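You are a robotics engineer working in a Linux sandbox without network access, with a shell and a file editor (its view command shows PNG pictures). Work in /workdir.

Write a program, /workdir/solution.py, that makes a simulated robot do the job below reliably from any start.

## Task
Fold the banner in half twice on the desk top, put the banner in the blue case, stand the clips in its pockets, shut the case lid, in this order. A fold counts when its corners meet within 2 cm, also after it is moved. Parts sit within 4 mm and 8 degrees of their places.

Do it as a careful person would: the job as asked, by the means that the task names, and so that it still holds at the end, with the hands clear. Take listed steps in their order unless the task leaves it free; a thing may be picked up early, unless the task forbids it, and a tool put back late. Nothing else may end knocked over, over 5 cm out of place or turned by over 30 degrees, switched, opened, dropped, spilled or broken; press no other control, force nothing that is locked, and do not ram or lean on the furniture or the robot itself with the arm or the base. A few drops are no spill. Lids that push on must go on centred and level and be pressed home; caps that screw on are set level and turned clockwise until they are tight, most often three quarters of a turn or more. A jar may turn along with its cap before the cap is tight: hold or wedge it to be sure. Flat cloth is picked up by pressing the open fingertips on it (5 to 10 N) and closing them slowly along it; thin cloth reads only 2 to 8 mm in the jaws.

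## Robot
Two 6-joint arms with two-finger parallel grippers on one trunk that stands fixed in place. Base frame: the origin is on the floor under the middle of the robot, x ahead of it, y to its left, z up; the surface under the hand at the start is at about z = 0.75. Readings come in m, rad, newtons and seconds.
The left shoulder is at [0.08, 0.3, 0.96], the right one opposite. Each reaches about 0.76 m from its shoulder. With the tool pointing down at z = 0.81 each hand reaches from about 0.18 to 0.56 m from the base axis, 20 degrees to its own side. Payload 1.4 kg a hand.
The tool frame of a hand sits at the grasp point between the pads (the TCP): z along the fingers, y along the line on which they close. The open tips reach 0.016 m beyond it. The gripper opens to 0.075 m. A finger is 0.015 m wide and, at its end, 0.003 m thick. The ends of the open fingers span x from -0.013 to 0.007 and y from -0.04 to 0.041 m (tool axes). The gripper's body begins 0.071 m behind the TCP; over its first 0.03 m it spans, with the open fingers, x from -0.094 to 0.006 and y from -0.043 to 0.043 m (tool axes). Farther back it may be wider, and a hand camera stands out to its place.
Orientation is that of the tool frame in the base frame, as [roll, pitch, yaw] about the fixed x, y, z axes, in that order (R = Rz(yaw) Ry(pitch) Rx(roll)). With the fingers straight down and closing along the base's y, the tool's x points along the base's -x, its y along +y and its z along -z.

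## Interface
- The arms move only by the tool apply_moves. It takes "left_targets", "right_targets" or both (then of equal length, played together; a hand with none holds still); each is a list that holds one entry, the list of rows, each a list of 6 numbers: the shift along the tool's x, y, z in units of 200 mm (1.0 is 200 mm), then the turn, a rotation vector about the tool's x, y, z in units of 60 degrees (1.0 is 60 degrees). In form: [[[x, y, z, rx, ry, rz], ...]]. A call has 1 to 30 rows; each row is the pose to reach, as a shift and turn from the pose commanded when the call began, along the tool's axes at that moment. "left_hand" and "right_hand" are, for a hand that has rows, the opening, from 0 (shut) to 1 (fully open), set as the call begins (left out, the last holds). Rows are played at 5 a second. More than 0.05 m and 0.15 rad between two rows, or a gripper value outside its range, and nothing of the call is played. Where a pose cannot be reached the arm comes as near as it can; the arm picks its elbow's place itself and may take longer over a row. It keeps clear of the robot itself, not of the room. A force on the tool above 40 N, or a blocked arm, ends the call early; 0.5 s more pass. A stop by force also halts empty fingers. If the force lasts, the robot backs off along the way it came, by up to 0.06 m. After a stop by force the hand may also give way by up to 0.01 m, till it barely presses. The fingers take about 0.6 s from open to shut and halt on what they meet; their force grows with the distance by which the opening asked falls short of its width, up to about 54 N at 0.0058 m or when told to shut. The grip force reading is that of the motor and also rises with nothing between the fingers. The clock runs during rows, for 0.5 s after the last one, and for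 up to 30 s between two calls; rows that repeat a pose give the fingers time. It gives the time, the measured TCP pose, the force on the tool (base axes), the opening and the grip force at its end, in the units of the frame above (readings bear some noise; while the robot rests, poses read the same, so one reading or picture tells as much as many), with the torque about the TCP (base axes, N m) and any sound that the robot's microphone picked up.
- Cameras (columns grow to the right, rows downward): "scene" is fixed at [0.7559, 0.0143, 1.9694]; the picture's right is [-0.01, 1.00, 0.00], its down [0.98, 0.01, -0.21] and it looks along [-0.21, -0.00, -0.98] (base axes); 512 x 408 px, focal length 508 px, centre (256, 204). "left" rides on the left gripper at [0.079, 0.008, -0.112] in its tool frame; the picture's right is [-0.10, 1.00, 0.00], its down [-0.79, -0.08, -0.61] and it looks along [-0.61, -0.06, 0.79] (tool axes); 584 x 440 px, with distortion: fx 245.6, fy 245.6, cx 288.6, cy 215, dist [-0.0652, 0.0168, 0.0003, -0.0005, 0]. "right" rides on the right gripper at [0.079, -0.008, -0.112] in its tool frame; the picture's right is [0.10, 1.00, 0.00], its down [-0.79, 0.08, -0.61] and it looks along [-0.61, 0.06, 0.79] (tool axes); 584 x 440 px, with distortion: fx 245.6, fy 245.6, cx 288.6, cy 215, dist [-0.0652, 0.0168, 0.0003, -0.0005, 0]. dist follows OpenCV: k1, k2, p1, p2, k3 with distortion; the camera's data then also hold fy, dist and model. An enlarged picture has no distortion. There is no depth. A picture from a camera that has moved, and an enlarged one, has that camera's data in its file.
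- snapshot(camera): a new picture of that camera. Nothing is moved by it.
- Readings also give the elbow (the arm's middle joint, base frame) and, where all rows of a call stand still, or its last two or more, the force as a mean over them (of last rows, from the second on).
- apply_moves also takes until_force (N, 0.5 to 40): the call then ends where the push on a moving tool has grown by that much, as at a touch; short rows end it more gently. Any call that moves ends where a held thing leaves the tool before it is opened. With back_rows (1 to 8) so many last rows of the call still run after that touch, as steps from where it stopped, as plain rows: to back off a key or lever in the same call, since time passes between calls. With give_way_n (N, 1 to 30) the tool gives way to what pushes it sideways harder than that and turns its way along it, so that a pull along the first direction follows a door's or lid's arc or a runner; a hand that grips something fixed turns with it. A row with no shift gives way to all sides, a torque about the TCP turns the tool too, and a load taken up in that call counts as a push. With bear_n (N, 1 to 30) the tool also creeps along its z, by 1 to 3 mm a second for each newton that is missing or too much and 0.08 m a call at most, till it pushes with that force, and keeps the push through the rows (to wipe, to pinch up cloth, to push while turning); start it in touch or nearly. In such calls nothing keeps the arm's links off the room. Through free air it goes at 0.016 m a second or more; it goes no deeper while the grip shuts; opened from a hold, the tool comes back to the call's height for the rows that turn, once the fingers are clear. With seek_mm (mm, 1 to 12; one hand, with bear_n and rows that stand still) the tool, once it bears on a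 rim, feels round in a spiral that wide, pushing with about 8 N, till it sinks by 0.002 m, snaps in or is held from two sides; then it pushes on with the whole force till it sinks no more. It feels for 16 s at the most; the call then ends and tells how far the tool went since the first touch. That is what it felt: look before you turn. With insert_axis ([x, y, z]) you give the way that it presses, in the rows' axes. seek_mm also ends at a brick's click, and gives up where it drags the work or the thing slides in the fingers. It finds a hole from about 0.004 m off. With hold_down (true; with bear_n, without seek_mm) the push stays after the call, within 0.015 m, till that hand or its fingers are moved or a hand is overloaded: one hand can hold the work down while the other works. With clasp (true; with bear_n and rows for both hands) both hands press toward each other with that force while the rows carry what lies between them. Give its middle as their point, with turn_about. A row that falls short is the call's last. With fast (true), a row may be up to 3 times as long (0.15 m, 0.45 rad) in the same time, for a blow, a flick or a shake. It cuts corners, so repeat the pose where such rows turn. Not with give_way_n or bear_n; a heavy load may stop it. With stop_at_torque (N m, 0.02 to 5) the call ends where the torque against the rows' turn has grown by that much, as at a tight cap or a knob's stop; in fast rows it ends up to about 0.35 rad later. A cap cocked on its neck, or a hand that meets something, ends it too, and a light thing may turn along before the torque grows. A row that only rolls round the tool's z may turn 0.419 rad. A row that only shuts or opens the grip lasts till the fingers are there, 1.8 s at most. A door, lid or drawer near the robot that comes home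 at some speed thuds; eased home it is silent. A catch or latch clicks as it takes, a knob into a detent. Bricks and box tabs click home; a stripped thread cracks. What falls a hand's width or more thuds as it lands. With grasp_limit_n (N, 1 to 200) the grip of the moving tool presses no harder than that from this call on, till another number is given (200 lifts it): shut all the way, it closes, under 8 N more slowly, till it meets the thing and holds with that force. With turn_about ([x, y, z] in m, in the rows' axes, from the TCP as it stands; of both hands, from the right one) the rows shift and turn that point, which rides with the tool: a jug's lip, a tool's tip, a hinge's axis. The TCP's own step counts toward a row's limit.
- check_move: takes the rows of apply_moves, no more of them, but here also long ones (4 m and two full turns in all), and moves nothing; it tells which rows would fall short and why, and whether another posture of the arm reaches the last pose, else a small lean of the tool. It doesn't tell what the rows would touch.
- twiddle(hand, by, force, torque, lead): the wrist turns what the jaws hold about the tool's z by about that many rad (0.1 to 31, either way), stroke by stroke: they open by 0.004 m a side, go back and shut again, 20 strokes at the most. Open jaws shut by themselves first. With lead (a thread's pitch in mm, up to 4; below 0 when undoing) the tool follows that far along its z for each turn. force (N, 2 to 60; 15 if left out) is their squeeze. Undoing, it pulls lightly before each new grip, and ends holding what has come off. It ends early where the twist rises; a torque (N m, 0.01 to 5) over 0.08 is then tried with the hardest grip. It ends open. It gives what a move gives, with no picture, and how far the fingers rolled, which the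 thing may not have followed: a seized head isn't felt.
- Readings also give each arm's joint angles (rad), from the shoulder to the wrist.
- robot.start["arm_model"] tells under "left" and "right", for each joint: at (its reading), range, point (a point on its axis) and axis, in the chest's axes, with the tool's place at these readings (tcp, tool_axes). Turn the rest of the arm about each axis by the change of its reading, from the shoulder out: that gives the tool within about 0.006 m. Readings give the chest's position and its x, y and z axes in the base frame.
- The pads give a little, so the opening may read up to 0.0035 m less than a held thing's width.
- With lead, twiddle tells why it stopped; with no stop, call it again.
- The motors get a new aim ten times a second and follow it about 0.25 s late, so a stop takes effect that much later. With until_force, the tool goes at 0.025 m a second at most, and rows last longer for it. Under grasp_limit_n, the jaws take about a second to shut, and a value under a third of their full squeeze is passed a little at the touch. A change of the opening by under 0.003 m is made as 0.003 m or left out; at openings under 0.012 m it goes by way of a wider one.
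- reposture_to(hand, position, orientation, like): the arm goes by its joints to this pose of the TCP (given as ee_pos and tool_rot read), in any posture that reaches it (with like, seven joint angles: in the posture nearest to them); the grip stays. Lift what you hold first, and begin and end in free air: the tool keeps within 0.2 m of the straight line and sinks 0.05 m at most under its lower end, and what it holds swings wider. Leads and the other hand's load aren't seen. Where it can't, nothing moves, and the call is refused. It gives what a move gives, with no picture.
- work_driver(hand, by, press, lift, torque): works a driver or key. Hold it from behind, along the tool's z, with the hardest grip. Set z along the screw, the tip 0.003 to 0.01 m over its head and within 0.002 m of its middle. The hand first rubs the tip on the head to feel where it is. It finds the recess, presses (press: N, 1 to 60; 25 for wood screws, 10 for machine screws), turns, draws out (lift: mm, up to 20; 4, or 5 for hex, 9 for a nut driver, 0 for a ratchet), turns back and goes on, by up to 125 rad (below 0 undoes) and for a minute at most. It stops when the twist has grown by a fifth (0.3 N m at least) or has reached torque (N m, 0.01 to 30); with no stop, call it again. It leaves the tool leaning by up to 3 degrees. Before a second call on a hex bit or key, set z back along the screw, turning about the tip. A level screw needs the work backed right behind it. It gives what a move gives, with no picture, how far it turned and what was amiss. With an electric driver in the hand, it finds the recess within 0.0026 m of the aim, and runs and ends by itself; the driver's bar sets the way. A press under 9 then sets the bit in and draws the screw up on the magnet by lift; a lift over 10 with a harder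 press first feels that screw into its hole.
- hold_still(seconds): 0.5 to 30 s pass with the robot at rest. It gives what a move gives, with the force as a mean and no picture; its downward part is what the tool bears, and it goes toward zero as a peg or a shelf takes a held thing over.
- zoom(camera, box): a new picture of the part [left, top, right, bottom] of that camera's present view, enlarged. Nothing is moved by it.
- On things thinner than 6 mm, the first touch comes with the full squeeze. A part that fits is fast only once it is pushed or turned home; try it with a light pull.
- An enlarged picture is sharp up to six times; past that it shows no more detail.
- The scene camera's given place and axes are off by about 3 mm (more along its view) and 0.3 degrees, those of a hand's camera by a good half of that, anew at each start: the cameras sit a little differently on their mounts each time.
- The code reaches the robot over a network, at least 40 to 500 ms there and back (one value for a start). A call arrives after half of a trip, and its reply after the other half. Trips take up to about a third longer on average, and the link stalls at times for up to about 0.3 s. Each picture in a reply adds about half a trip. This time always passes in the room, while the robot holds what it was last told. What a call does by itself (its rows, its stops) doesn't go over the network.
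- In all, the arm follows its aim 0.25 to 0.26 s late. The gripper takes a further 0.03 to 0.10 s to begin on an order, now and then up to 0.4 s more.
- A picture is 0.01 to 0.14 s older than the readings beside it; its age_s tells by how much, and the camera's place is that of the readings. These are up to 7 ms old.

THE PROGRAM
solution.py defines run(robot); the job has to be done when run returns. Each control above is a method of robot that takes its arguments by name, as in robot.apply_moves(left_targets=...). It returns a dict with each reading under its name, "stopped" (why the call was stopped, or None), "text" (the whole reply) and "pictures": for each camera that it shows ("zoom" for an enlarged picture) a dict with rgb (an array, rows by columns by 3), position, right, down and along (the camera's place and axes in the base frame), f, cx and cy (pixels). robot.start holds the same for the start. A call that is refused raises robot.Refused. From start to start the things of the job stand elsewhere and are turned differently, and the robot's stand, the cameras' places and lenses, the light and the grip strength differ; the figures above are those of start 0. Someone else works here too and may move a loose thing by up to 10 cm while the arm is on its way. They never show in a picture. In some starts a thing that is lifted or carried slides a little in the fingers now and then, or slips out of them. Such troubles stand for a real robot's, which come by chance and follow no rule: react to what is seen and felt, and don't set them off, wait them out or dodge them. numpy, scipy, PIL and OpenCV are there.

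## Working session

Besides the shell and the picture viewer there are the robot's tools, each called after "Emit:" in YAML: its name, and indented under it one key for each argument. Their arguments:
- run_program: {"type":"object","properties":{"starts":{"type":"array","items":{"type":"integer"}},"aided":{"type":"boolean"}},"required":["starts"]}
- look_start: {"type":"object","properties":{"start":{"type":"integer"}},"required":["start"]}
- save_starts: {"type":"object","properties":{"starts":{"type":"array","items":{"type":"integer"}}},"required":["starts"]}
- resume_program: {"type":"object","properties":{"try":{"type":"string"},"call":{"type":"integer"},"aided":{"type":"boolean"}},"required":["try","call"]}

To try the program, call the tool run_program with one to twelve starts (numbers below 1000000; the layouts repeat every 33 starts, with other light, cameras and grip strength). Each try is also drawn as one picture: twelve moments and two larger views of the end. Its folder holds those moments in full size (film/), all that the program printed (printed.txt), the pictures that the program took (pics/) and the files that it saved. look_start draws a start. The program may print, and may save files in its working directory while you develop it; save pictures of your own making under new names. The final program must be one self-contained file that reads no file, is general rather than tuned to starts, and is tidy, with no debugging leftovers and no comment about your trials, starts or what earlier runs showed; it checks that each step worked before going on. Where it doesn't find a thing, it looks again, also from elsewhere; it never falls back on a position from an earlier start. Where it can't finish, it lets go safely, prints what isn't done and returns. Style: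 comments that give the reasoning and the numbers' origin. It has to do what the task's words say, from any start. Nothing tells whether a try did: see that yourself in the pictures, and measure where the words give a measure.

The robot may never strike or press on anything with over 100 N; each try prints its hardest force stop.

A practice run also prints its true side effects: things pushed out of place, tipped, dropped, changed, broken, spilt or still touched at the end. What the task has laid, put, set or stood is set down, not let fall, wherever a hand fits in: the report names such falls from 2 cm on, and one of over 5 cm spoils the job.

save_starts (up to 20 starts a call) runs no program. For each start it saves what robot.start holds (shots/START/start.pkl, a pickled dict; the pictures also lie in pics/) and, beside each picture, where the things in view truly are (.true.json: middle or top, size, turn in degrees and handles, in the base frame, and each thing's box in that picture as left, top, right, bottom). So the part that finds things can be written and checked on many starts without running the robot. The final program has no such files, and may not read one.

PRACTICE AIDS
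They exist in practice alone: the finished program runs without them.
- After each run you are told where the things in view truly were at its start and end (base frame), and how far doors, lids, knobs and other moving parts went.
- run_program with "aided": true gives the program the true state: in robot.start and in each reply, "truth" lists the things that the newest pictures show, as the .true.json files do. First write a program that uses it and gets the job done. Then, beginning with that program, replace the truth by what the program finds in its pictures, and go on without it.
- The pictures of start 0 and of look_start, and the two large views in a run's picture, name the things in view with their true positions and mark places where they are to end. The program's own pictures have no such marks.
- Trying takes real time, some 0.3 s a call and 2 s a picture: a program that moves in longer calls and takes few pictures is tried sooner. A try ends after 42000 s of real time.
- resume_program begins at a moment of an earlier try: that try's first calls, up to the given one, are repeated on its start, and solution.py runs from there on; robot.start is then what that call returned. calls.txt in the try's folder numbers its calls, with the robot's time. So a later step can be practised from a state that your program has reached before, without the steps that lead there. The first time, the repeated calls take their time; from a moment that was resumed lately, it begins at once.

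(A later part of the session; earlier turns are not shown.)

```bash
cd /workdir; tail -30 /tmp/m1.txt; wc -l src/*.py dev/dbg.py dev/e22.py; ls runs | tail -5
```

```text
[394.1|19] CORNERS pass nl3:12/1/4 nr0:1/1/4 fl2:0/1/4 fr1:1/1/4 far [0,0,0]
[394.1|19] stroke [('l', '[288,323]', 45, 0)]
[406.2|19] sheet [294,108] -0.0 size [299,422] extent [301,423] lack [13,2,1,3] A 0.126
[406.2|19] CORNERS pass nl3:12/1/4 nr0:1/1/4 fl2:0/1/4 fr1:1/1/4 far [0,0,0]
[406.2|19] stroke [('l', '[288,323]', 45, 0)]
[418.5|19] sheet [294,108] -0.0 size [299,422] extent [301,423] lack [13,2,1,3] A 0.126
[418.5|19] CORNERS last nl3:12/1/4 nr0:1/1/4 fl2:0/1/4 fr1:1/1/4 far [0,0,0]
[430.0|20] chisel left [322,278] [291,322]
[430.0|20] sheet [294,108] -0.0 size [299,422] extent [301,423] lack [13,2,1,3] A 0.126
[430.0|20] CORNERS chiselled nl3:12/1/4 nr0:1/1/4 fl2:0/1/4 fr1:1/1/4 far [0,0,0]
[430.0|20] near [[295,305],[294,-101]] 406 [94, 92] A 0.126
[430.0|20] sheet [294,108] -0.0 size [299,422] extent [301,423] lack [13,2,1,3] A 0.126
[430.0|20] KIND 1 True
[430.0|20] ROUND edge
[439.9|20] pinch l [294,259] ang 180 yaw -0 tilt 0.0 askew 90  press -0,-0,-20 shut -0,-0,-20 up 0,2,23 gap 0.002
[439.9|20] pinch r [294,-43] ang 180 yaw -0 tilt 0.0 askew 90  press -0,0,-20 shut -0,0,-20 up 1,-1,23 gap 0.002
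[447.9|21] taut 372
[447.9|21]    taut ['[51,60,47,34]', '[34,47,64,56]']
[453.7|21]    shaken [[4,-40,-36],[33,-40,-36],[33,2,-36],[4,2,-36]] [297,420,297,420]
[462.1|21] MOCK stage 3 lane [35,423] 0.0
[468.5|21] sheet [294,108] -0.0 size [299,422] extent [301,423] lack [13,2,1,3] A 0.126
[468.5|21] CORNERS pass nl3:12/1/4 nr0:1/1/4 fl2:0/1/4 fr1:1/1/4 far [0,0,0]
[468.5|21] stroke [('l', '[288,323]', 45, 0)]
[480.8|22] sheet [294,108] -0.0 size [299,422] extent [301,423] lack [13,2,1,3] A 0.126
[480.8|22] CORNERS pass nl3:12/1/4 nr0:1/1/4 fl2:0/1/4 fr1:1/1/4 far [0,0,0]
[480.8|22] stroke [('l', '[288,323]', 45, 0)]
[492.9|22] sheet [294,108] -0.0 size [299,422] extent [301,423] lack [13,2,1,3] A 0.126
[492.9|22] CORNERS last nl3:12/1/4 nr0:1/1/4 fl2:0/1/4 fr1:1/1/4 far [0,0,0]
[499.8|22] TIME UP

   393 src/10_motion.py
   109 src/20_pictures.py
   132 src/25_fitting.py
    71 src/27_models.py
   142 src/30_bannerview.py
    62 src/35_clipview.py
   170 src/40_eyes.py
    91 src/45_calibration.py
    98 src/48_crew.py
   290 src/50_cloth.py
   242 src/55_spread.py
    76 src/60_fold.py
    48 src/65_stow.py
   266 src/70_clips.py
   106 src/80_lid.py
   200 dev/dbg.py
    54 dev/e22.py
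  2550 total
026_start6
026_start7
027_start7
028_start7
029_start7
```

```bash
cd /workdir; cat src/50_cloth.py src/55_spread.py
```

```text
# ---------------------------------------------------------------------------------------------
# Handling cloth
# ---------------------------------------------------------------------------------------------

PINCH_DEPTH = 0.02  # the arm gives about 0.4 N for each millimetre, so this presses with some 8 N
LAYER = 0.002  # what each layer adds to a stack's height
SWING = 0.115  # of a shake: about the longest row that the arm takes
HANG_BACK = 0.065  # the banner hangs this far before the place to which its lower edge is drawn
# Kinds of pinch: the angle from a tip's inward direction at which the fingers best close, how far off that they may be,
# and what a radian off costs. Closing along an edge raises a pleat, which runs in from that edge as a fold does.
ROUGH = (0.0, 1.4, 1.0)
SPIKE = (np.pi / 2, 1.6, 1.5)
PLEAT = (np.pi / 2, 0.25, 5.0)
SCOOP = (0.0, 0.1, 0.0)
MIDDLE = (np.pi / 2, 0.1, 0.0)
STROKE = (0.0, 0.45, 2.0)
PLEAT_INSET = 0.016  # the fingers' middle keeps this far inside an edge along which they close
# Openings: a small pinch takes no other layer of a heap along, a larger one more surely raises a loop from flat cloth.
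ON_HEAP, ON_TIP, ON_FLAT, ON_PACKET = 0.04, 0.048, 0.055, 0.07


class Pinch:
    """A way for a hand to pinch the cloth at a tip of its outline.

    One fingertip stands on the cloth, the other on the desk just outside it. The hand follows inward as they close,
    so the first stays where it is and the second pushes all layers up between them.
    Closing across a tip, the hand stays where it is.
    """

    def __init__(self, hand, tip, yaw, tilt, opening, stack):
        self.hand, self.tip, self.yaw, self.tilt, self.opening, self.stack = hand, tip, yaw, tilt, opening, stack
        closing = across(heading(yaw))
        self.closing = closing if closing @ tip.inward >= 0 else -closing
        straight = self.closing @ tip.inward
        self.scoop = min(1.0, np.sqrt(2) * straight) if straight > 0.25 else 0.0
        aside = min(PLEAT_INSET / np.sin(tip.angle / 2), 0.024) * (tip.inward - straight * self.closing)
        # The outer finger starts 7 mm outside the edge that it pushes.
        self.inset = self.scoop * (opening / 2 - 0.007) * self.closing + aside
        self.sweep = self.scoop * opening / 2 * self.closing
        self.cost, self.slip, self.shift, self.depth = 0.0, np.zeros(2), np.zeros(2), 0.0

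    @property
    def anchor(self):
        """The place on the cloth that the fingertips hold."""
        return self.tip.place + self.inset + self.sweep + self.slip

    def keep_behind(self, edge):
        """Move in so that no finger goes over the desk's edge, where it would catch. Returns by how much."""
        short = max(0.0, edge + 0.015 + abs(self.closing[0]) * self.opening / 2 - self.tip.place[0] - self.inset[0])
        self.inset = self.inset + [short, 0]
        return short

    def pose(self, rise, shift=(0, 0), shut=0.0):
        """The pose with the fingertips this far above the desk, once the fingers have shut by that share."""
        # The inner fingertip stands higher by the stack, so that the outer one stays on the desk under all layers.
        lean = self.scoop * self.stack / max(self.opening * (1 - shut), 0.02)
        axes = turn(np.append(-across(self.closing), 0) * lean) @ tool(self.yaw, self.tilt)
        return at(self.tip.place + self.inset + shift + shut * self.sweep, rise) - TIP * axes[:, 2], axes


class Grasp:
    """Both hands holding the banner: their axes in a lane along x, how far left of its middle each is, the cloth's drop."""

    def __init__(self, axes, lefts, drop):
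        self.axes, self.lefts, self.drop = axes, lefts, drop

    @classmethod
    def of(cls, pinches, drop):
        """The grasp that keeps these pinches as they are to the cloth."""
        end = Lane.behind([p.tip for p in pinches])
        return cls({p.hand: tool(p.yaw - end.slant, p.tilt) for p in pinches},
                   {p.hand: (p.anchor - end.origin) @ end.left - 0.001 * SIDE[p.hand] for p in pinches}, drop)

    @property
    def span(self):
        return self.lefts["left"] - self.lefts["right"]

    def turned(self, slant):
        return {hand: yawed(slant) @ axes for hand, axes in self.axes.items()}

    def poses(self, lane, ahead, height):
        return both_at({hand: at(lane.point(ahead, left), height) for hand, left in self.lefts.items()}, self.turned(lane.slant))


class ClothPlanner(Crew):
    """Chooses pinches and lanes that the arms can manage. Costs count roughly in radians of awkwardness."""

    def pinch_choices(self, hand, tip, opening, kind=None, layers=1):
        """The pinches that the arm can make at a tip, best first. A narrow tip is simply taken between the fingers."""
        best, leeway, price = kind or (ROUGH if tip.angle > np.radians(50) else SPIKE)
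        out, choices = outward(hand, tip.place), []
        askews = [askew for askew in np.arange(-7, 9) * np.pi / 16 if abs(abs(askew) - best) < leeway]
        for askew, side in product(askews, (-1, 1)):
            yaw, off = out + wrap(bearing(tip.inward) + askew + side * np.pi / 2 - out), abs(askew) - best
            for tilt in (0, 0.15, 0.3, 0.45, 0.6, 0.75, -0.2, -0.4) if abs(yaw - out) < JOINT_HIGH[5] else ():
                pinch = Pinch(hand, tip, yaw, tilt, opening, layers * LAYER)
                pinch.cost = price * abs(off) + 0.2 * abs(yaw - out) + 2 * abs(tilt) + 40 * pinch.keep_behind(self.edge)
                if self.can_make(pinch):
                    choices.append(pinch)
        return sorted(choices, key=lambda pinch: pinch.cost)

    def can_make(self, pinch):
        hand, down = pinch.hand, pinch.pose(0)
        return (all(joint_room(hand, *pose) > 0.08 for pose in (pinch.pose(-0.015, shut=1), pinch.pose(0.04), down))
                and off_trunk(hand, pinch.pose(-PINCH_DEPTH)) > TRUNK_ROOM - 0.005 and self.case.clearance(hand, down) > 0.01
                and off_desk(hand, down) > 0.008
                and min(self.case.clearance(hand, pose, walls=False) for pose in (down, pinch.pose(0.1))) > 0.03)

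    def pairs(self, tips, *how):
        """The two hands' pinches at these tips that leave room between the arms, best first, one for each pair of yaws."""
        choices, yaws = [self.pinch_choices(hand, tip, *how) for hand, tip in zip(HANDS, tips)], set()
        for pair in sorted(product(*choices), key=pinching_cost)[:1500]:
            if (pair[0].yaw, pair[1].yaw) not in yaws and all(
                    between_arms({p.hand: p.pose(rise, shut=shut) for p in pair}) > ARM_ROOM for rise, shut in ((0, 1), (0.05, 0))):
                yaws.add((pair[0].yaw, pair[1].yaw))
                yield pair

    def best_pair(self, ends, *how):
        """The best pinches at any of these pairs of tips, or None."""
        return min((pair for tips in ends for pair in islice(self.pairs(tips, *how), 1)), key=pinching_cost, default=None)

    def lanes(self, widths, depth, slants, backs=(0.06,)):
        """Lanes between the case and the row of clips for a cloth with this near and far width and this depth.

        It stays behind the desk's edge by one of backs, and as far from the robot's beam, which the hands' cameras would meet.
        """
        beside, lanes = self.case.place[1] + CASE_HALF, []
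        for slant, back in product(slants, backs):
            spots = np.array([Lane([0, 0], slant).point(ahead, side * width / 2) for ahead, width in zip((0, depth), widths) for side in (1, -1)])
            for apart in np.arange(0.025, max(0.59 - np.ptp(spots[:, 1]), 0.05), 0.03):
                origin = [max(self.edge, 0.23) + back, beside + apart] - spots.min(0)
                lanes.append(Lane(origin, slant, 12 * max(0.0, 0.08 - apart) + 0.2 * abs(slant)))
        return sorted(lanes, key=lambda lane: lane.cost)

    def strain(self, grasp, lane, ahead, height):
        """What a station costs: much where room is lacking, and a little where the hands have to leave the grasp's axes."""
        poses = grasp.poses(lane, ahead, height)
        lacks, bent = [ARM_ROOM - between_arms(poses)], 0.0
        for hand, axes in grasp.turned(lane.slant).items():
            pose = poses[hand]
            lacks += [TRUNK_ROOM - off_trunk(hand, pose), 0.012 - off_desk(hand, pose), 0.1 * (0.05 - joint_room(hand, *pose)),
                      0.03 - self.case.clearance(hand, pose, walls=False), 0.015 - self.case.clearance(hand, pose)]
            bent += norm(turn_between(pose[1], axes))
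        return 200 * np.maximum(lacks, 0).sum() + bent * (1.5 if height < 0.03 else 0.2)

    def best_lane(self, grasp, lanes, stations, onward, least=np.inf):
        """The cheapest lane, or None if none costs under least, and its cost; onward tells that of the next step there."""
        best = None
        for lane in lanes:
            cost = lane.cost
            for station in stations:
                cost += self.strain(grasp, lane, *station) if cost < least else 0
            cost += onward(lane) if cost < least else 0
            if cost < least:
                best, least = lane, cost
        return best, least


def pinching_cost(pinches):
    return sum(pinch.cost for pinch in pinches) if pinches else 10.0


class ClothHands(ClothPlanner):
    """The moves that spreading, folding and stowing have in common."""

    def holds(self, hand, least=0.0004):
        """Shut on nothing the jaws read up to 1 mm, mostly 0; a layer adds about 0.8 mm."""
        return least < self.arms.gap(hand) < 0.025

    def look(self):
        self.park()
        views = map(self.eyes.banner, chain([None], self.other_views()))
        view = next((view for view in views if view.found), None)
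        if view is None:
            raise Trouble("the banner is not to be seen on the desk")
        dbg_view(view, self)
        return view

    def pinch(self, pinches, flat=False):
        """Make these pinches; one that comes up empty is made once more, larger. Returns whether all hold."""
        arms, open_hands = self.arms, list(pinches)
        if self.travel({p.hand: p.pose(0.04) for p in pinches}, {p.hand: p.opening for p in pinches}, 0.12, wait=1):
            return False
        for _ in range(2):
            if self._press_and_close(open_hands):
                return False
            open_hands = [p for p in open_hands if not self.holds(p.hand, 0.0011)]
            if not open_hands:
                return True
            for p in open_hands:
                vars(p).update(vars(Pinch(p.hand, p.tip, p.yaw, p.tilt, min(p.opening + 0.015, FULL_GAP), p.stack)))
                p.inset = p.inset + (0 if flat else 0.012) * p.tip.inward
                p.keep_behind(self.edge)
            arms.grip({p.hand: p.opening for p in open_hands})
            arms.follow({p.hand: [p.pose(0.04)] for p in open_hands}, 0.1, wait=1)
        return False

    def press(self, pinches, depth, shut=0.0):
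        """Press the fingertips down from just above. Returns why it was stopped, if it was."""
        arms = self.arms
        stopped = arms.follow({p.hand: [p.pose(0.014, shut=shut)] for p in pinches}, 0.1, wait=1)
        for p in pinches:
            # Going on the same way, the joints keep the same lag, so what is off here can be taken out on the way down.
            lag = p.pose(0.014, shut=shut)[0] - arms.pose(p.hand)[0]
            p.shift, p.depth = lag[:2], depth - min(lag[2], 0)
        return stopped or arms.follow({p.hand: [p.pose(-p.depth, p.shift, shut)] for p in pinches}, 0.07)

    def slide_fingers(self, pinches, shares):
        """Shut the pressing fingers by each of these shares in turn. Returns why it was stopped, if it was."""
        for share in shares:
            stopped = self.arms.play({p.hand: [p.pose(-p.depth, p.shift, share)] for p in pinches},
                                     {p.hand: p.opening * (1 - share) for p in pinches}, grasp_limit_n=30)
            # Cloth that shifts between the fingers is reported as lost; whether it is shows in the end.
            if stopped and "left the tool" not in stopped:
                return stopped
        return None

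    def _press_and_close(self, pinches):
        arms, stopped = self.arms, self.press(pinches, PINCH_DEPTH)
        if stopped:
            return stopped
        for p in pinches:
            p.slip = (arms.pose(p.hand)[0] - p.pose(0)[0])[:2]
        dbg_pinch(self, pinches, 'press')
        stopped = self.slide_fingers(pinches, (1 / 3, 2 / 3, 1))
        dbg_pinch(self, pinches, 'shut')
        arms.follow({p.hand: [p.pose(0.025, shut=1)] for p in pinches}, 0.12, {p.hand: 0 for p in pinches}, wait=1,
                    despite=("left the tool", "arm was blocked"))
        dbg_pinch(self, pinches, 'up')
        return stopped

    def release(self, ways, opening=0.06):
        """Open the fingers, each hand going its way meanwhile so that the pinched loop can unroll there, and lift them."""
        arms, starts = self.arms, dict(self.arms.aim)
        for share in (0.5, 1):
            # Where the closing line slopes, the hand rises by what the lower finger would sink.
            shifts = {hand: share * opening / 2 * np.append(way, abs(starts[hand][1][2, 1])) for hand, way in ways.items()}
            arms.play({hand: [within_reach(hand, (starts[hand][0] + shift, starts[hand][1]))] for hand, shift in shifts.items()},
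                      dict.fromkeys(ways, share * opening), despite=("left the tool", "arm was blocked"))
        arms.follow({hand: [raised(arms.aim[hand], 0.05)] for hand in ways}, 0.1)

    def let_go(self):
        """Set down what the hands hold, in the middle of the free desk if it hangs from them, and draw them back."""
        arms = self.arms
        holding = [hand for hand in HANDS if self.holds(hand)]
        if any(fingertips(arms.pose(hand))[2] > DESK_Z + 0.045 for hand in holding):
            self.park([hand for hand in HANDS if hand not in holding])
            lane = Lane([max(self.edge + 0.1, 0.32), self.case.place[1] + 0.38], 0.0)
            height = max(arms.aim[hand][0][2] for hand in holding) - DESK_Z
            grasp = Grasp(dict.fromkeys(HANDS, POINTING_DOWN), {hand: 0.11 * SIDE[hand] for hand in HANDS}, height)
            path = [grasp.poses(lane, 0.12 * (1 - share), share * height + 0.015) for share in (0.8, 0.4, 0)]
            arms.follow({hand: [poses[hand] for poses in path] for hand in holding}, 0.2)
        shut = [hand for hand in HANDS if arms.gap(hand) < 0.025 and stride(arms.aim[hand], PARKED[hand]) > 0.01]
        if shut:
            arms.grip(dict.fromkeys(shut, 0.04))
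        self.park()

    def carry(self, stations, speed=0.2, **options):
        """Both hands through a list of pairs of poses. Returns whether both still hold."""
        stopped = self.arms.follow({hand: [station[hand] for station in stations] for hand in HANDS}, speed, **options)
        return not stopped and all(map(self.holds, HANDS))

    def span(self):
        return norm(fingertips(self.arms.pose("left")) - fingertips(self.arms.pose("right")))
< truncated lines 265-277 >
...+ (lane.slant - slant) * turned)
            axes = {hand: turn(turn_between(before[hand], grasp.axes[hand]) * turned) @ before[hand] for hand in HANDS}
            lefts = {hand: SIDE[hand] * np.interp(share, [0, 1], spans) / 2 for hand in HANDS}
            stations.append(Grasp(axes, lefts, 0).poses(way, 0, middle[2] - DESK_Z + (goal[2] - middle[2]) * share**0.8))
        return self.carry(stations, 0.25)

    def shake(self, swings, beats=5):
        """Rows to and fro are near the second sway of the hanging cloth: it whips, and layers that cling fall open."""
        rows = {hand: [within_reach(hand, (self.arms.aim[hand][0] + swing * share, self.arms.aim[hand][1]))
                       for share in (1, 0) * beats or (0,)] for hand, swing in swings.items()}
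        return not self.arms.play(rows, wait=8) and all(map(self.holds, swings))

    def shake_out(self, lane, by=SWING, beats=5):
        return self.shake({hand: np.append(by * lane.ahead - 0.005 * SIDE[hand] * lane.left, -0.02) for hand in HANDS}, beats)
# ---------------------------------------------------------------------------------------------
# Spreading the banner out
# ---------------------------------------------------------------------------------------------

DIAGONAL = np.hypot(LONG, SHORT)
GRIP_INSET = 0.02  # a pinched corner is held about this far in
DROPS = {LONG: SHORT - GRIP_INSET, DIAGONAL: LONG * SHORT / DIAGONAL}
APEX_ASIDE = (LONG**2 - SHORT**2) / (2 * DIAGONAL)  # of the free corners from the diagonal's middle
BEAM_X = 0.163  # the front of the beam that carries the arms


def length_held(span):
    """Which of the banner's lengths is taken to lie between hands that have it taut this far apart."""
    return DIAGONAL if span > LONG - 0.01 else LONG


class Spreader(ClothHands):
    """Opens the heap out: by a corner, then by the diagonal, then by a long side.

    Each time the banner is hung and laid down again, the part that hung lowest trails behind, smooth and easy to take.
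    """

    def take_any(self, view):
        """Pinch the tip that is most like a corner. Returns the hand that holds it, or None."""
        def unlikeness(tip):
            return tip.angle - 5 * norm(tip.place - view.middle)

        tips = sorted(view.tips, key=unlikeness)[:4] + [view.tip_toward([-1, side]) for side in (-1, 0, 1)]
        choices = [choice for tip, hand in product(tips, HANDS) for choice in self.pinch_choices(hand, tip, ON_HEAP)[:1]]
        # A tip that has been tried in vain gives way to another.
        pinch = min(choices, default=None, key=lambda choice: unlikeness(choice.tip) + 0.3 * choice.cost + 0.3 * (choice.hand == "right")
                    + sum(norm(choice.tip.place - place) < 0.03 for place in self.tried))
        if pinch is None:
            raise Trouble("the banner is out of reach")
        self.tried.append(pinch.tip.place)
        return pinch.hand if self.pinch([pinch]) else None

    def take_trailing(self, hand, expected):
        """Pinch the corner that trails about there, while the other hand keeps its hold. Returns whether that worked."""
        other = self.arms.aim[OTHER[hand]]

        def unlikeness(tip):
            return 10 * norm(tip.place - expected.place) + abs(wrap(bearing(tip.inward) - bearing(expected.inward))) + max(tip.angle - 1.7, 0)

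        def tip_in(view):
            dbg_view(view, self)
            tips = view.tips + [view.tip_toward(-expected.inward)] if view.found else []
            return min((tip for tip in tips if view.seen[tip.index] and unlikeness(tip) < 2.4), key=unlikeness, default=None)

        self.park([hand])
        tip = tip_in(self.eyes.banner())
        if tip is None:
            # The arm that holds may hide it from the scene camera.
            above = at(np.maximum(expected.place - [0.03, 0], [0.29, -1]), 0.2)
            hovers = [upright(hand, above, outward(hand, above) + twist) for twist in (0, 0.4, -0.4, 0.8, -0.8)]
            hover = max(hovers, key=lambda pose: round(min(between_arms({hand: pose, OTHER[hand]: other}), 2 * ARM_ROOM), 2))
            if not self.travel({hand: hover}, {hand: FULL_GAP}, 0.12, wait=2):
                tip = tip_in(self.eyes.banner_near(hand, expected.place, LAYER, 0.22))
        if tip is None:
            return False
        log('trailing', hand[0], 'exp', mm(expected.place), 'off', mm(tip.place - expected.place), 'from holder', mm(norm(tip.place - other[0][:2])), round(unlikeness(tip), 1))
        choices = [choice for choice in self.pinch_choices(hand, tip, ON_TIP)[:40] if all(
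            between_arms({hand: choice.pose(rise), OTHER[hand]: other}) > ARM_ROOM for rise in (0, 0.1))]
        return bool(choices) and self.pinch(choices[:1])

    def take_tail(self, holder):
        """Hung by any point, the banner's lowest point is a corner: lay that down sideways for the other hand to take."""
        arms, way = self.arms, np.array([0.0, SIDE[holder]])
        # Clear of the case, and where one hand can hold it high and the other reach it.
        beside = self.case.place[1]
        y = max(beside + 0.19, -0.13) if holder == "left" else np.clip(beside + 0.4, 0.03, 0.22)
        place = np.array([max(self.edge + 0.12, 0.36), y])

        def station(point, height, lean=0.0):
            # Leaning the way it goes, the hand leaves room over the tail.
            axes = turn(np.append(across(way), 0) * lean) @ tool(outward(holder, point))
            return fingertips_at(holder, at(point, height), axes)

        midway = (fingertips(arms.aim[holder])[:2] + place + 0.1 * way) / 2
        if arms.go(holder, station(midway, 0.3), station(place, 0.53), speed=0.3, wait=2):
            return False
        if not self.shake({holder: np.append(SWING * way, -0.03)}):
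            return False
        dbg_hung(self, 'single', holder)
        path = [station(place + along * way, height, lean) for along, height, lean in ((0.1, 0.42, 0), (0.26, 0.28, 0.3), (0.38, 0.2, 0.6))]
        if arms.go(holder, *path, speed=0.3) or not self.holds(holder):
            return False
        return self.take_trailing(OTHER[holder], Tip.square(place + 0.04 * way, way))

    def hanging_lane(self):
        """Where the banner can hang and be shaken clear of the case and of the robot."""
        return Lane([max(self.edge + 0.07, 0.31), max(self.case.place[1] + 0.39, 0.0)], 0.0)

    def stretch(self, span):
        """Lift the banner with both hands, this far apart, and draw it taut. Returns the grasp, or None."""
        arms, lane = self.arms, self.hanging_lane()
        slant = bearing(arms.aim["left"][0] - arms.aim["right"][0]) - np.pi / 2
        # Hands that point nearly along their arms take least room; a twisted grip does no harm at this stage.
        axes = {hand: tool(np.clip(wrap(yaw_of(arms.aim[hand][1]) - slant) + 0.4 * SIDE[hand], -0.7, 0.7) - 0.4 * SIDE[hand])
                for hand in HANDS}

        def grasp(span):
            return Grasp(axes, {hand: SIDE[hand] * span / 2 for hand in HANDS}, DROPS[length_held(span)])

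        if not self.hang(grasp(span), lane):
            return None
        # The arms are soft: where the hands no longer follow, the cloth is taut.
        while span < DIAGONAL and span - self.span() < 0.022:
            span += 0.025
            if not self.carry([grasp(span).poses(lane, -HANG_BACK, DROPS[LONG] + 0.06)], 0.1):
                return None
        log('taut', mm(self.span() - 0.008)); dbg_hung(self, 'taut')
        return grasp(self.span() - 0.008)

    def leave_to(self, holder):
        """The other hand lets go of the hanging banner."""
        self.arms.grip({OTHER[holder]: 0.05})
        self.park([OTHER[holder]])

    def take_diagonal(self, holder):
        """Each hand in turn takes the lowest corner, till the two hold opposite ones.

        Returns the grasp, or None, and the hand that took its corner last.
        """
        # Good holds on the diagonal measured 0.46 to 0.49 m; in the end a worse one will do.
        for least in (0.45, 0.44, 0.41, 0.0):
            grasp = self.take_tail(holder) and self.stretch(0.33)
            if not grasp or grasp.span > least:
                return grasp, OTHER[holder]
            holder = OTHER[holder]
            self.leave_to(holder)

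    def ease_when_flat(self, lane):
        """What it costs to smooth the banner and to take it for the first fold where it lies in a lane."""
        corners = [tip for ahead in (0, SHORT) for tip in lane.corners(ahead, LONG)]
        strokes = [self.pinch_choices(hand, tip, FULL_GAP, STROKE)[:1] for hand, tip in zip(2 * HANDS, corners)]
        return 0.3 * sum(map(pinching_cost, strokes)) + pinching_cost(self.best_pair([lane.sides(SHORT / 2, LONG)], ON_FLAT, PLEAT))

    def plan_lay(self, grasp):
        """The best lane in which to lay the banner down, away from the robot."""
        held, backs = length_held(grasp.span), (0.035, 0.06, 0.085)
        if held == LONG and self.flat_lane:
            return self.flat_lane
        lanes = self.lanes((held, held), grasp.drop, [0.0], backs)
        lane, cost = self.best_lane(grasp, lanes, [(grasp.drop, 0.012)], self.ease_when_flat if held == LONG else lambda lane: 0)
        log('lane', mm(lane.origin), round(lane.slant, 2), 'cost', round(cost, 1))
        self.flat_lane = lane if held == LONG else self.flat_lane
        return lane

    def lay(self, grasp):
        """Shake the banner and lay it down. Returns the lane, or None.

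        Its lower edge goes down between the robot and the desk and is drawn up over the desk's edge,
        which opens corners that are bent under.
        """
        lane, drop = self.plan_lay(grasp), grasp.drop
        aloft = Lane([self.hanging_lane().origin[0], lane.origin[1]], 0.0)
        if not (self.carry([grasp.poses(aloft, -HANG_BACK, drop + 0.07)]) and self.shake_out(aloft)):
            return None
        dbg_hung(self, 'shaken')
        brink = self.edge - lane.origin[0]
        gap = brink - min((self.edge - BEAM_X) * 0.6, 0.05)
        stations = [(gap, drop - 0.08), (brink + 0.05, drop - 0.11), (0.6 * drop, 0.07), (drop - 0.035, 0.03), (drop, 0.012)]
        laid = (self.carry([grasp.poses(lane, gap, drop + 0.04)], 0.12, wait=5)
                and self.carry([grasp.poses(lane, *station) for station in stations], [0.12, 0.12, 0.15, 0.12, 0.08]))
        return lane if laid else None

    def lay_by_long_side(self, grasp, keeper):
        """Till the hands hold a long side, the keeper keeps its corner and the other hand takes a new one."""
        for _ in range(3):
            if grasp and grasp.span < self.least_long:
                self.leave_to(keeper)
                grasp, keeper = self.take_diagonal(keeper)
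            lane = grasp and self.lay(grasp)
            if not lane:
                break
            if length_held(grasp.span) == LONG:
                self.release(dict.fromkeys(HANDS, 0.6 * lane.ahead), 0.05)
                break
            keeper = OTHER[keeper]
            self.release({keeper: 0.6 * lane.ahead}, 0.05)
            grasp = self.take_trailing(keeper, Tip.square(lane.point(0, SIDE[keeper] * APEX_ASIDE), lane.ahead)) and self.stretch(0.27)
        self.let_go()

    def near_corners(self, view):
        """The best pinches at two tips that may well be the ends of a long side, or None."""
        tips = [view.tip_toward([-1.0, 0.8 * side]) for side in (1, -1)]
        apart = norm(tips[0].place - tips[1].place)
        log('near', mm([tip.place for tip in tips]), mm(apart), [round(np.degrees(tip.angle)) for tip in tips], 'A', round(view.area, 3))
        return (dbg_kind(self, tips, view) or self.best_pair([tips], ON_TIP)) if LONG - 0.1 < apart < LONG + 0.02 and view.area > 0.55 * LONG * SHORT else None

    def stroke(self, strokes):
        """A pinch in reverse: the inner fingertip holds the cloth down while the outer one slides out over its edge."""
        self.park([hand for hand in HANDS if hand not in [stroke.hand for stroke in strokes]])
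        stopped = (self.travel({p.hand: p.pose(0.045, shut=1) for p in strokes}, {p.hand: 0 for p in strokes}, 0.1, wait=1)
                   or self.press(strokes, 0.014, 1.0) or self.slide_fingers(strokes, (0.75, 0.5, 0.25, 0)))
        self.arms.follow({p.hand: [raised(self.arms.aim[p.hand], 0.06)] for p in strokes}, 0.15)
        return stopped

    def smooth(self, sheet):
        """Stroke out the corners, and the places of the far edge, that are curled up or folded over."""
        def short_of(tip):
            # What is folded over reaches as far in as it is lacking; the stroke starts before that.
            lack = sheet.view.lack(tip.place)
            tip.place = tip.place + np.clip(2 * lack - 0.053, -0.008, 0.035) * tip.inward
            return lack > 0.006

        rows = [sheet.corners(SHORT, LONG), [sheet.ends(SHORT, side * LONG / 6)[0] for side in (1, -1)], sheet.corners(0, LONG)]
        for tips in rows:
            tips = list(filter(short_of, tips))
            both = len(tips) == 2 and self.best_pair([tips], FULL_GAP, STROKE, -1)
            singles = [[choice for hand in HANDS for choice in self.pinch_choices(hand, tip, FULL_GAP, STROKE, -1)[:1]] for tip in tips]
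            for strokes in [both] if both else [[min(choices, key=lambda choice: choice.cost)] for choices in singles if choices]:
                log('stroke', [(p.hand[0], mm(p.tip.place), round(np.degrees(p.yaw)), p.tilt) for p in strokes])
                self.stroke(strokes)

    @staticmethod
    def is_flat(sheet):
        """Whether the banner shows its whole size and four square corners; a turned-in corner lacks 14 mm or more."""
        return sheet.cut < 0.009 and np.abs([sheet.depth - SHORT, sheet.width - LONG]).max() < 0.012

    def spread(self, rounds, make_room):
        """Returns the sheet once the banner lies flat with a long side toward the robot, or None."""
        repeats, self.tried = 0, []
        for _ in range(rounds):
            view = self.look(); self.least_long = SHORT + 0.01
            pair = repeats < 4 and self.near_corners(view)
            repeats = repeats + 1 if pair else 0
            log('ROUND', 'edge' if pair else 'diagonal')
            if pair:
                self.lay_by_long_side(self.pinch(pair) and self.stretch(norm(pair[0].anchor - pair[1].anchor) - 0.02), "right")
            else:
                holder = self.take_any(self.look() if make_room() else view)
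                self.lay_by_long_side(*(self.take_diagonal(holder) if holder else (None, None)))
            for again in (True, True, False):
                sheet = Sheet(self.look(), 0.0); sheet = dbg_sheet(self, sheet, again)
                if self.is_flat(sheet):
                    return sheet
                if not again or sheet.view.area < 0.8 * LONG * SHORT or sheet.width < LONG - 0.03:
                    break
                self.smooth(sheet)
        return None
```

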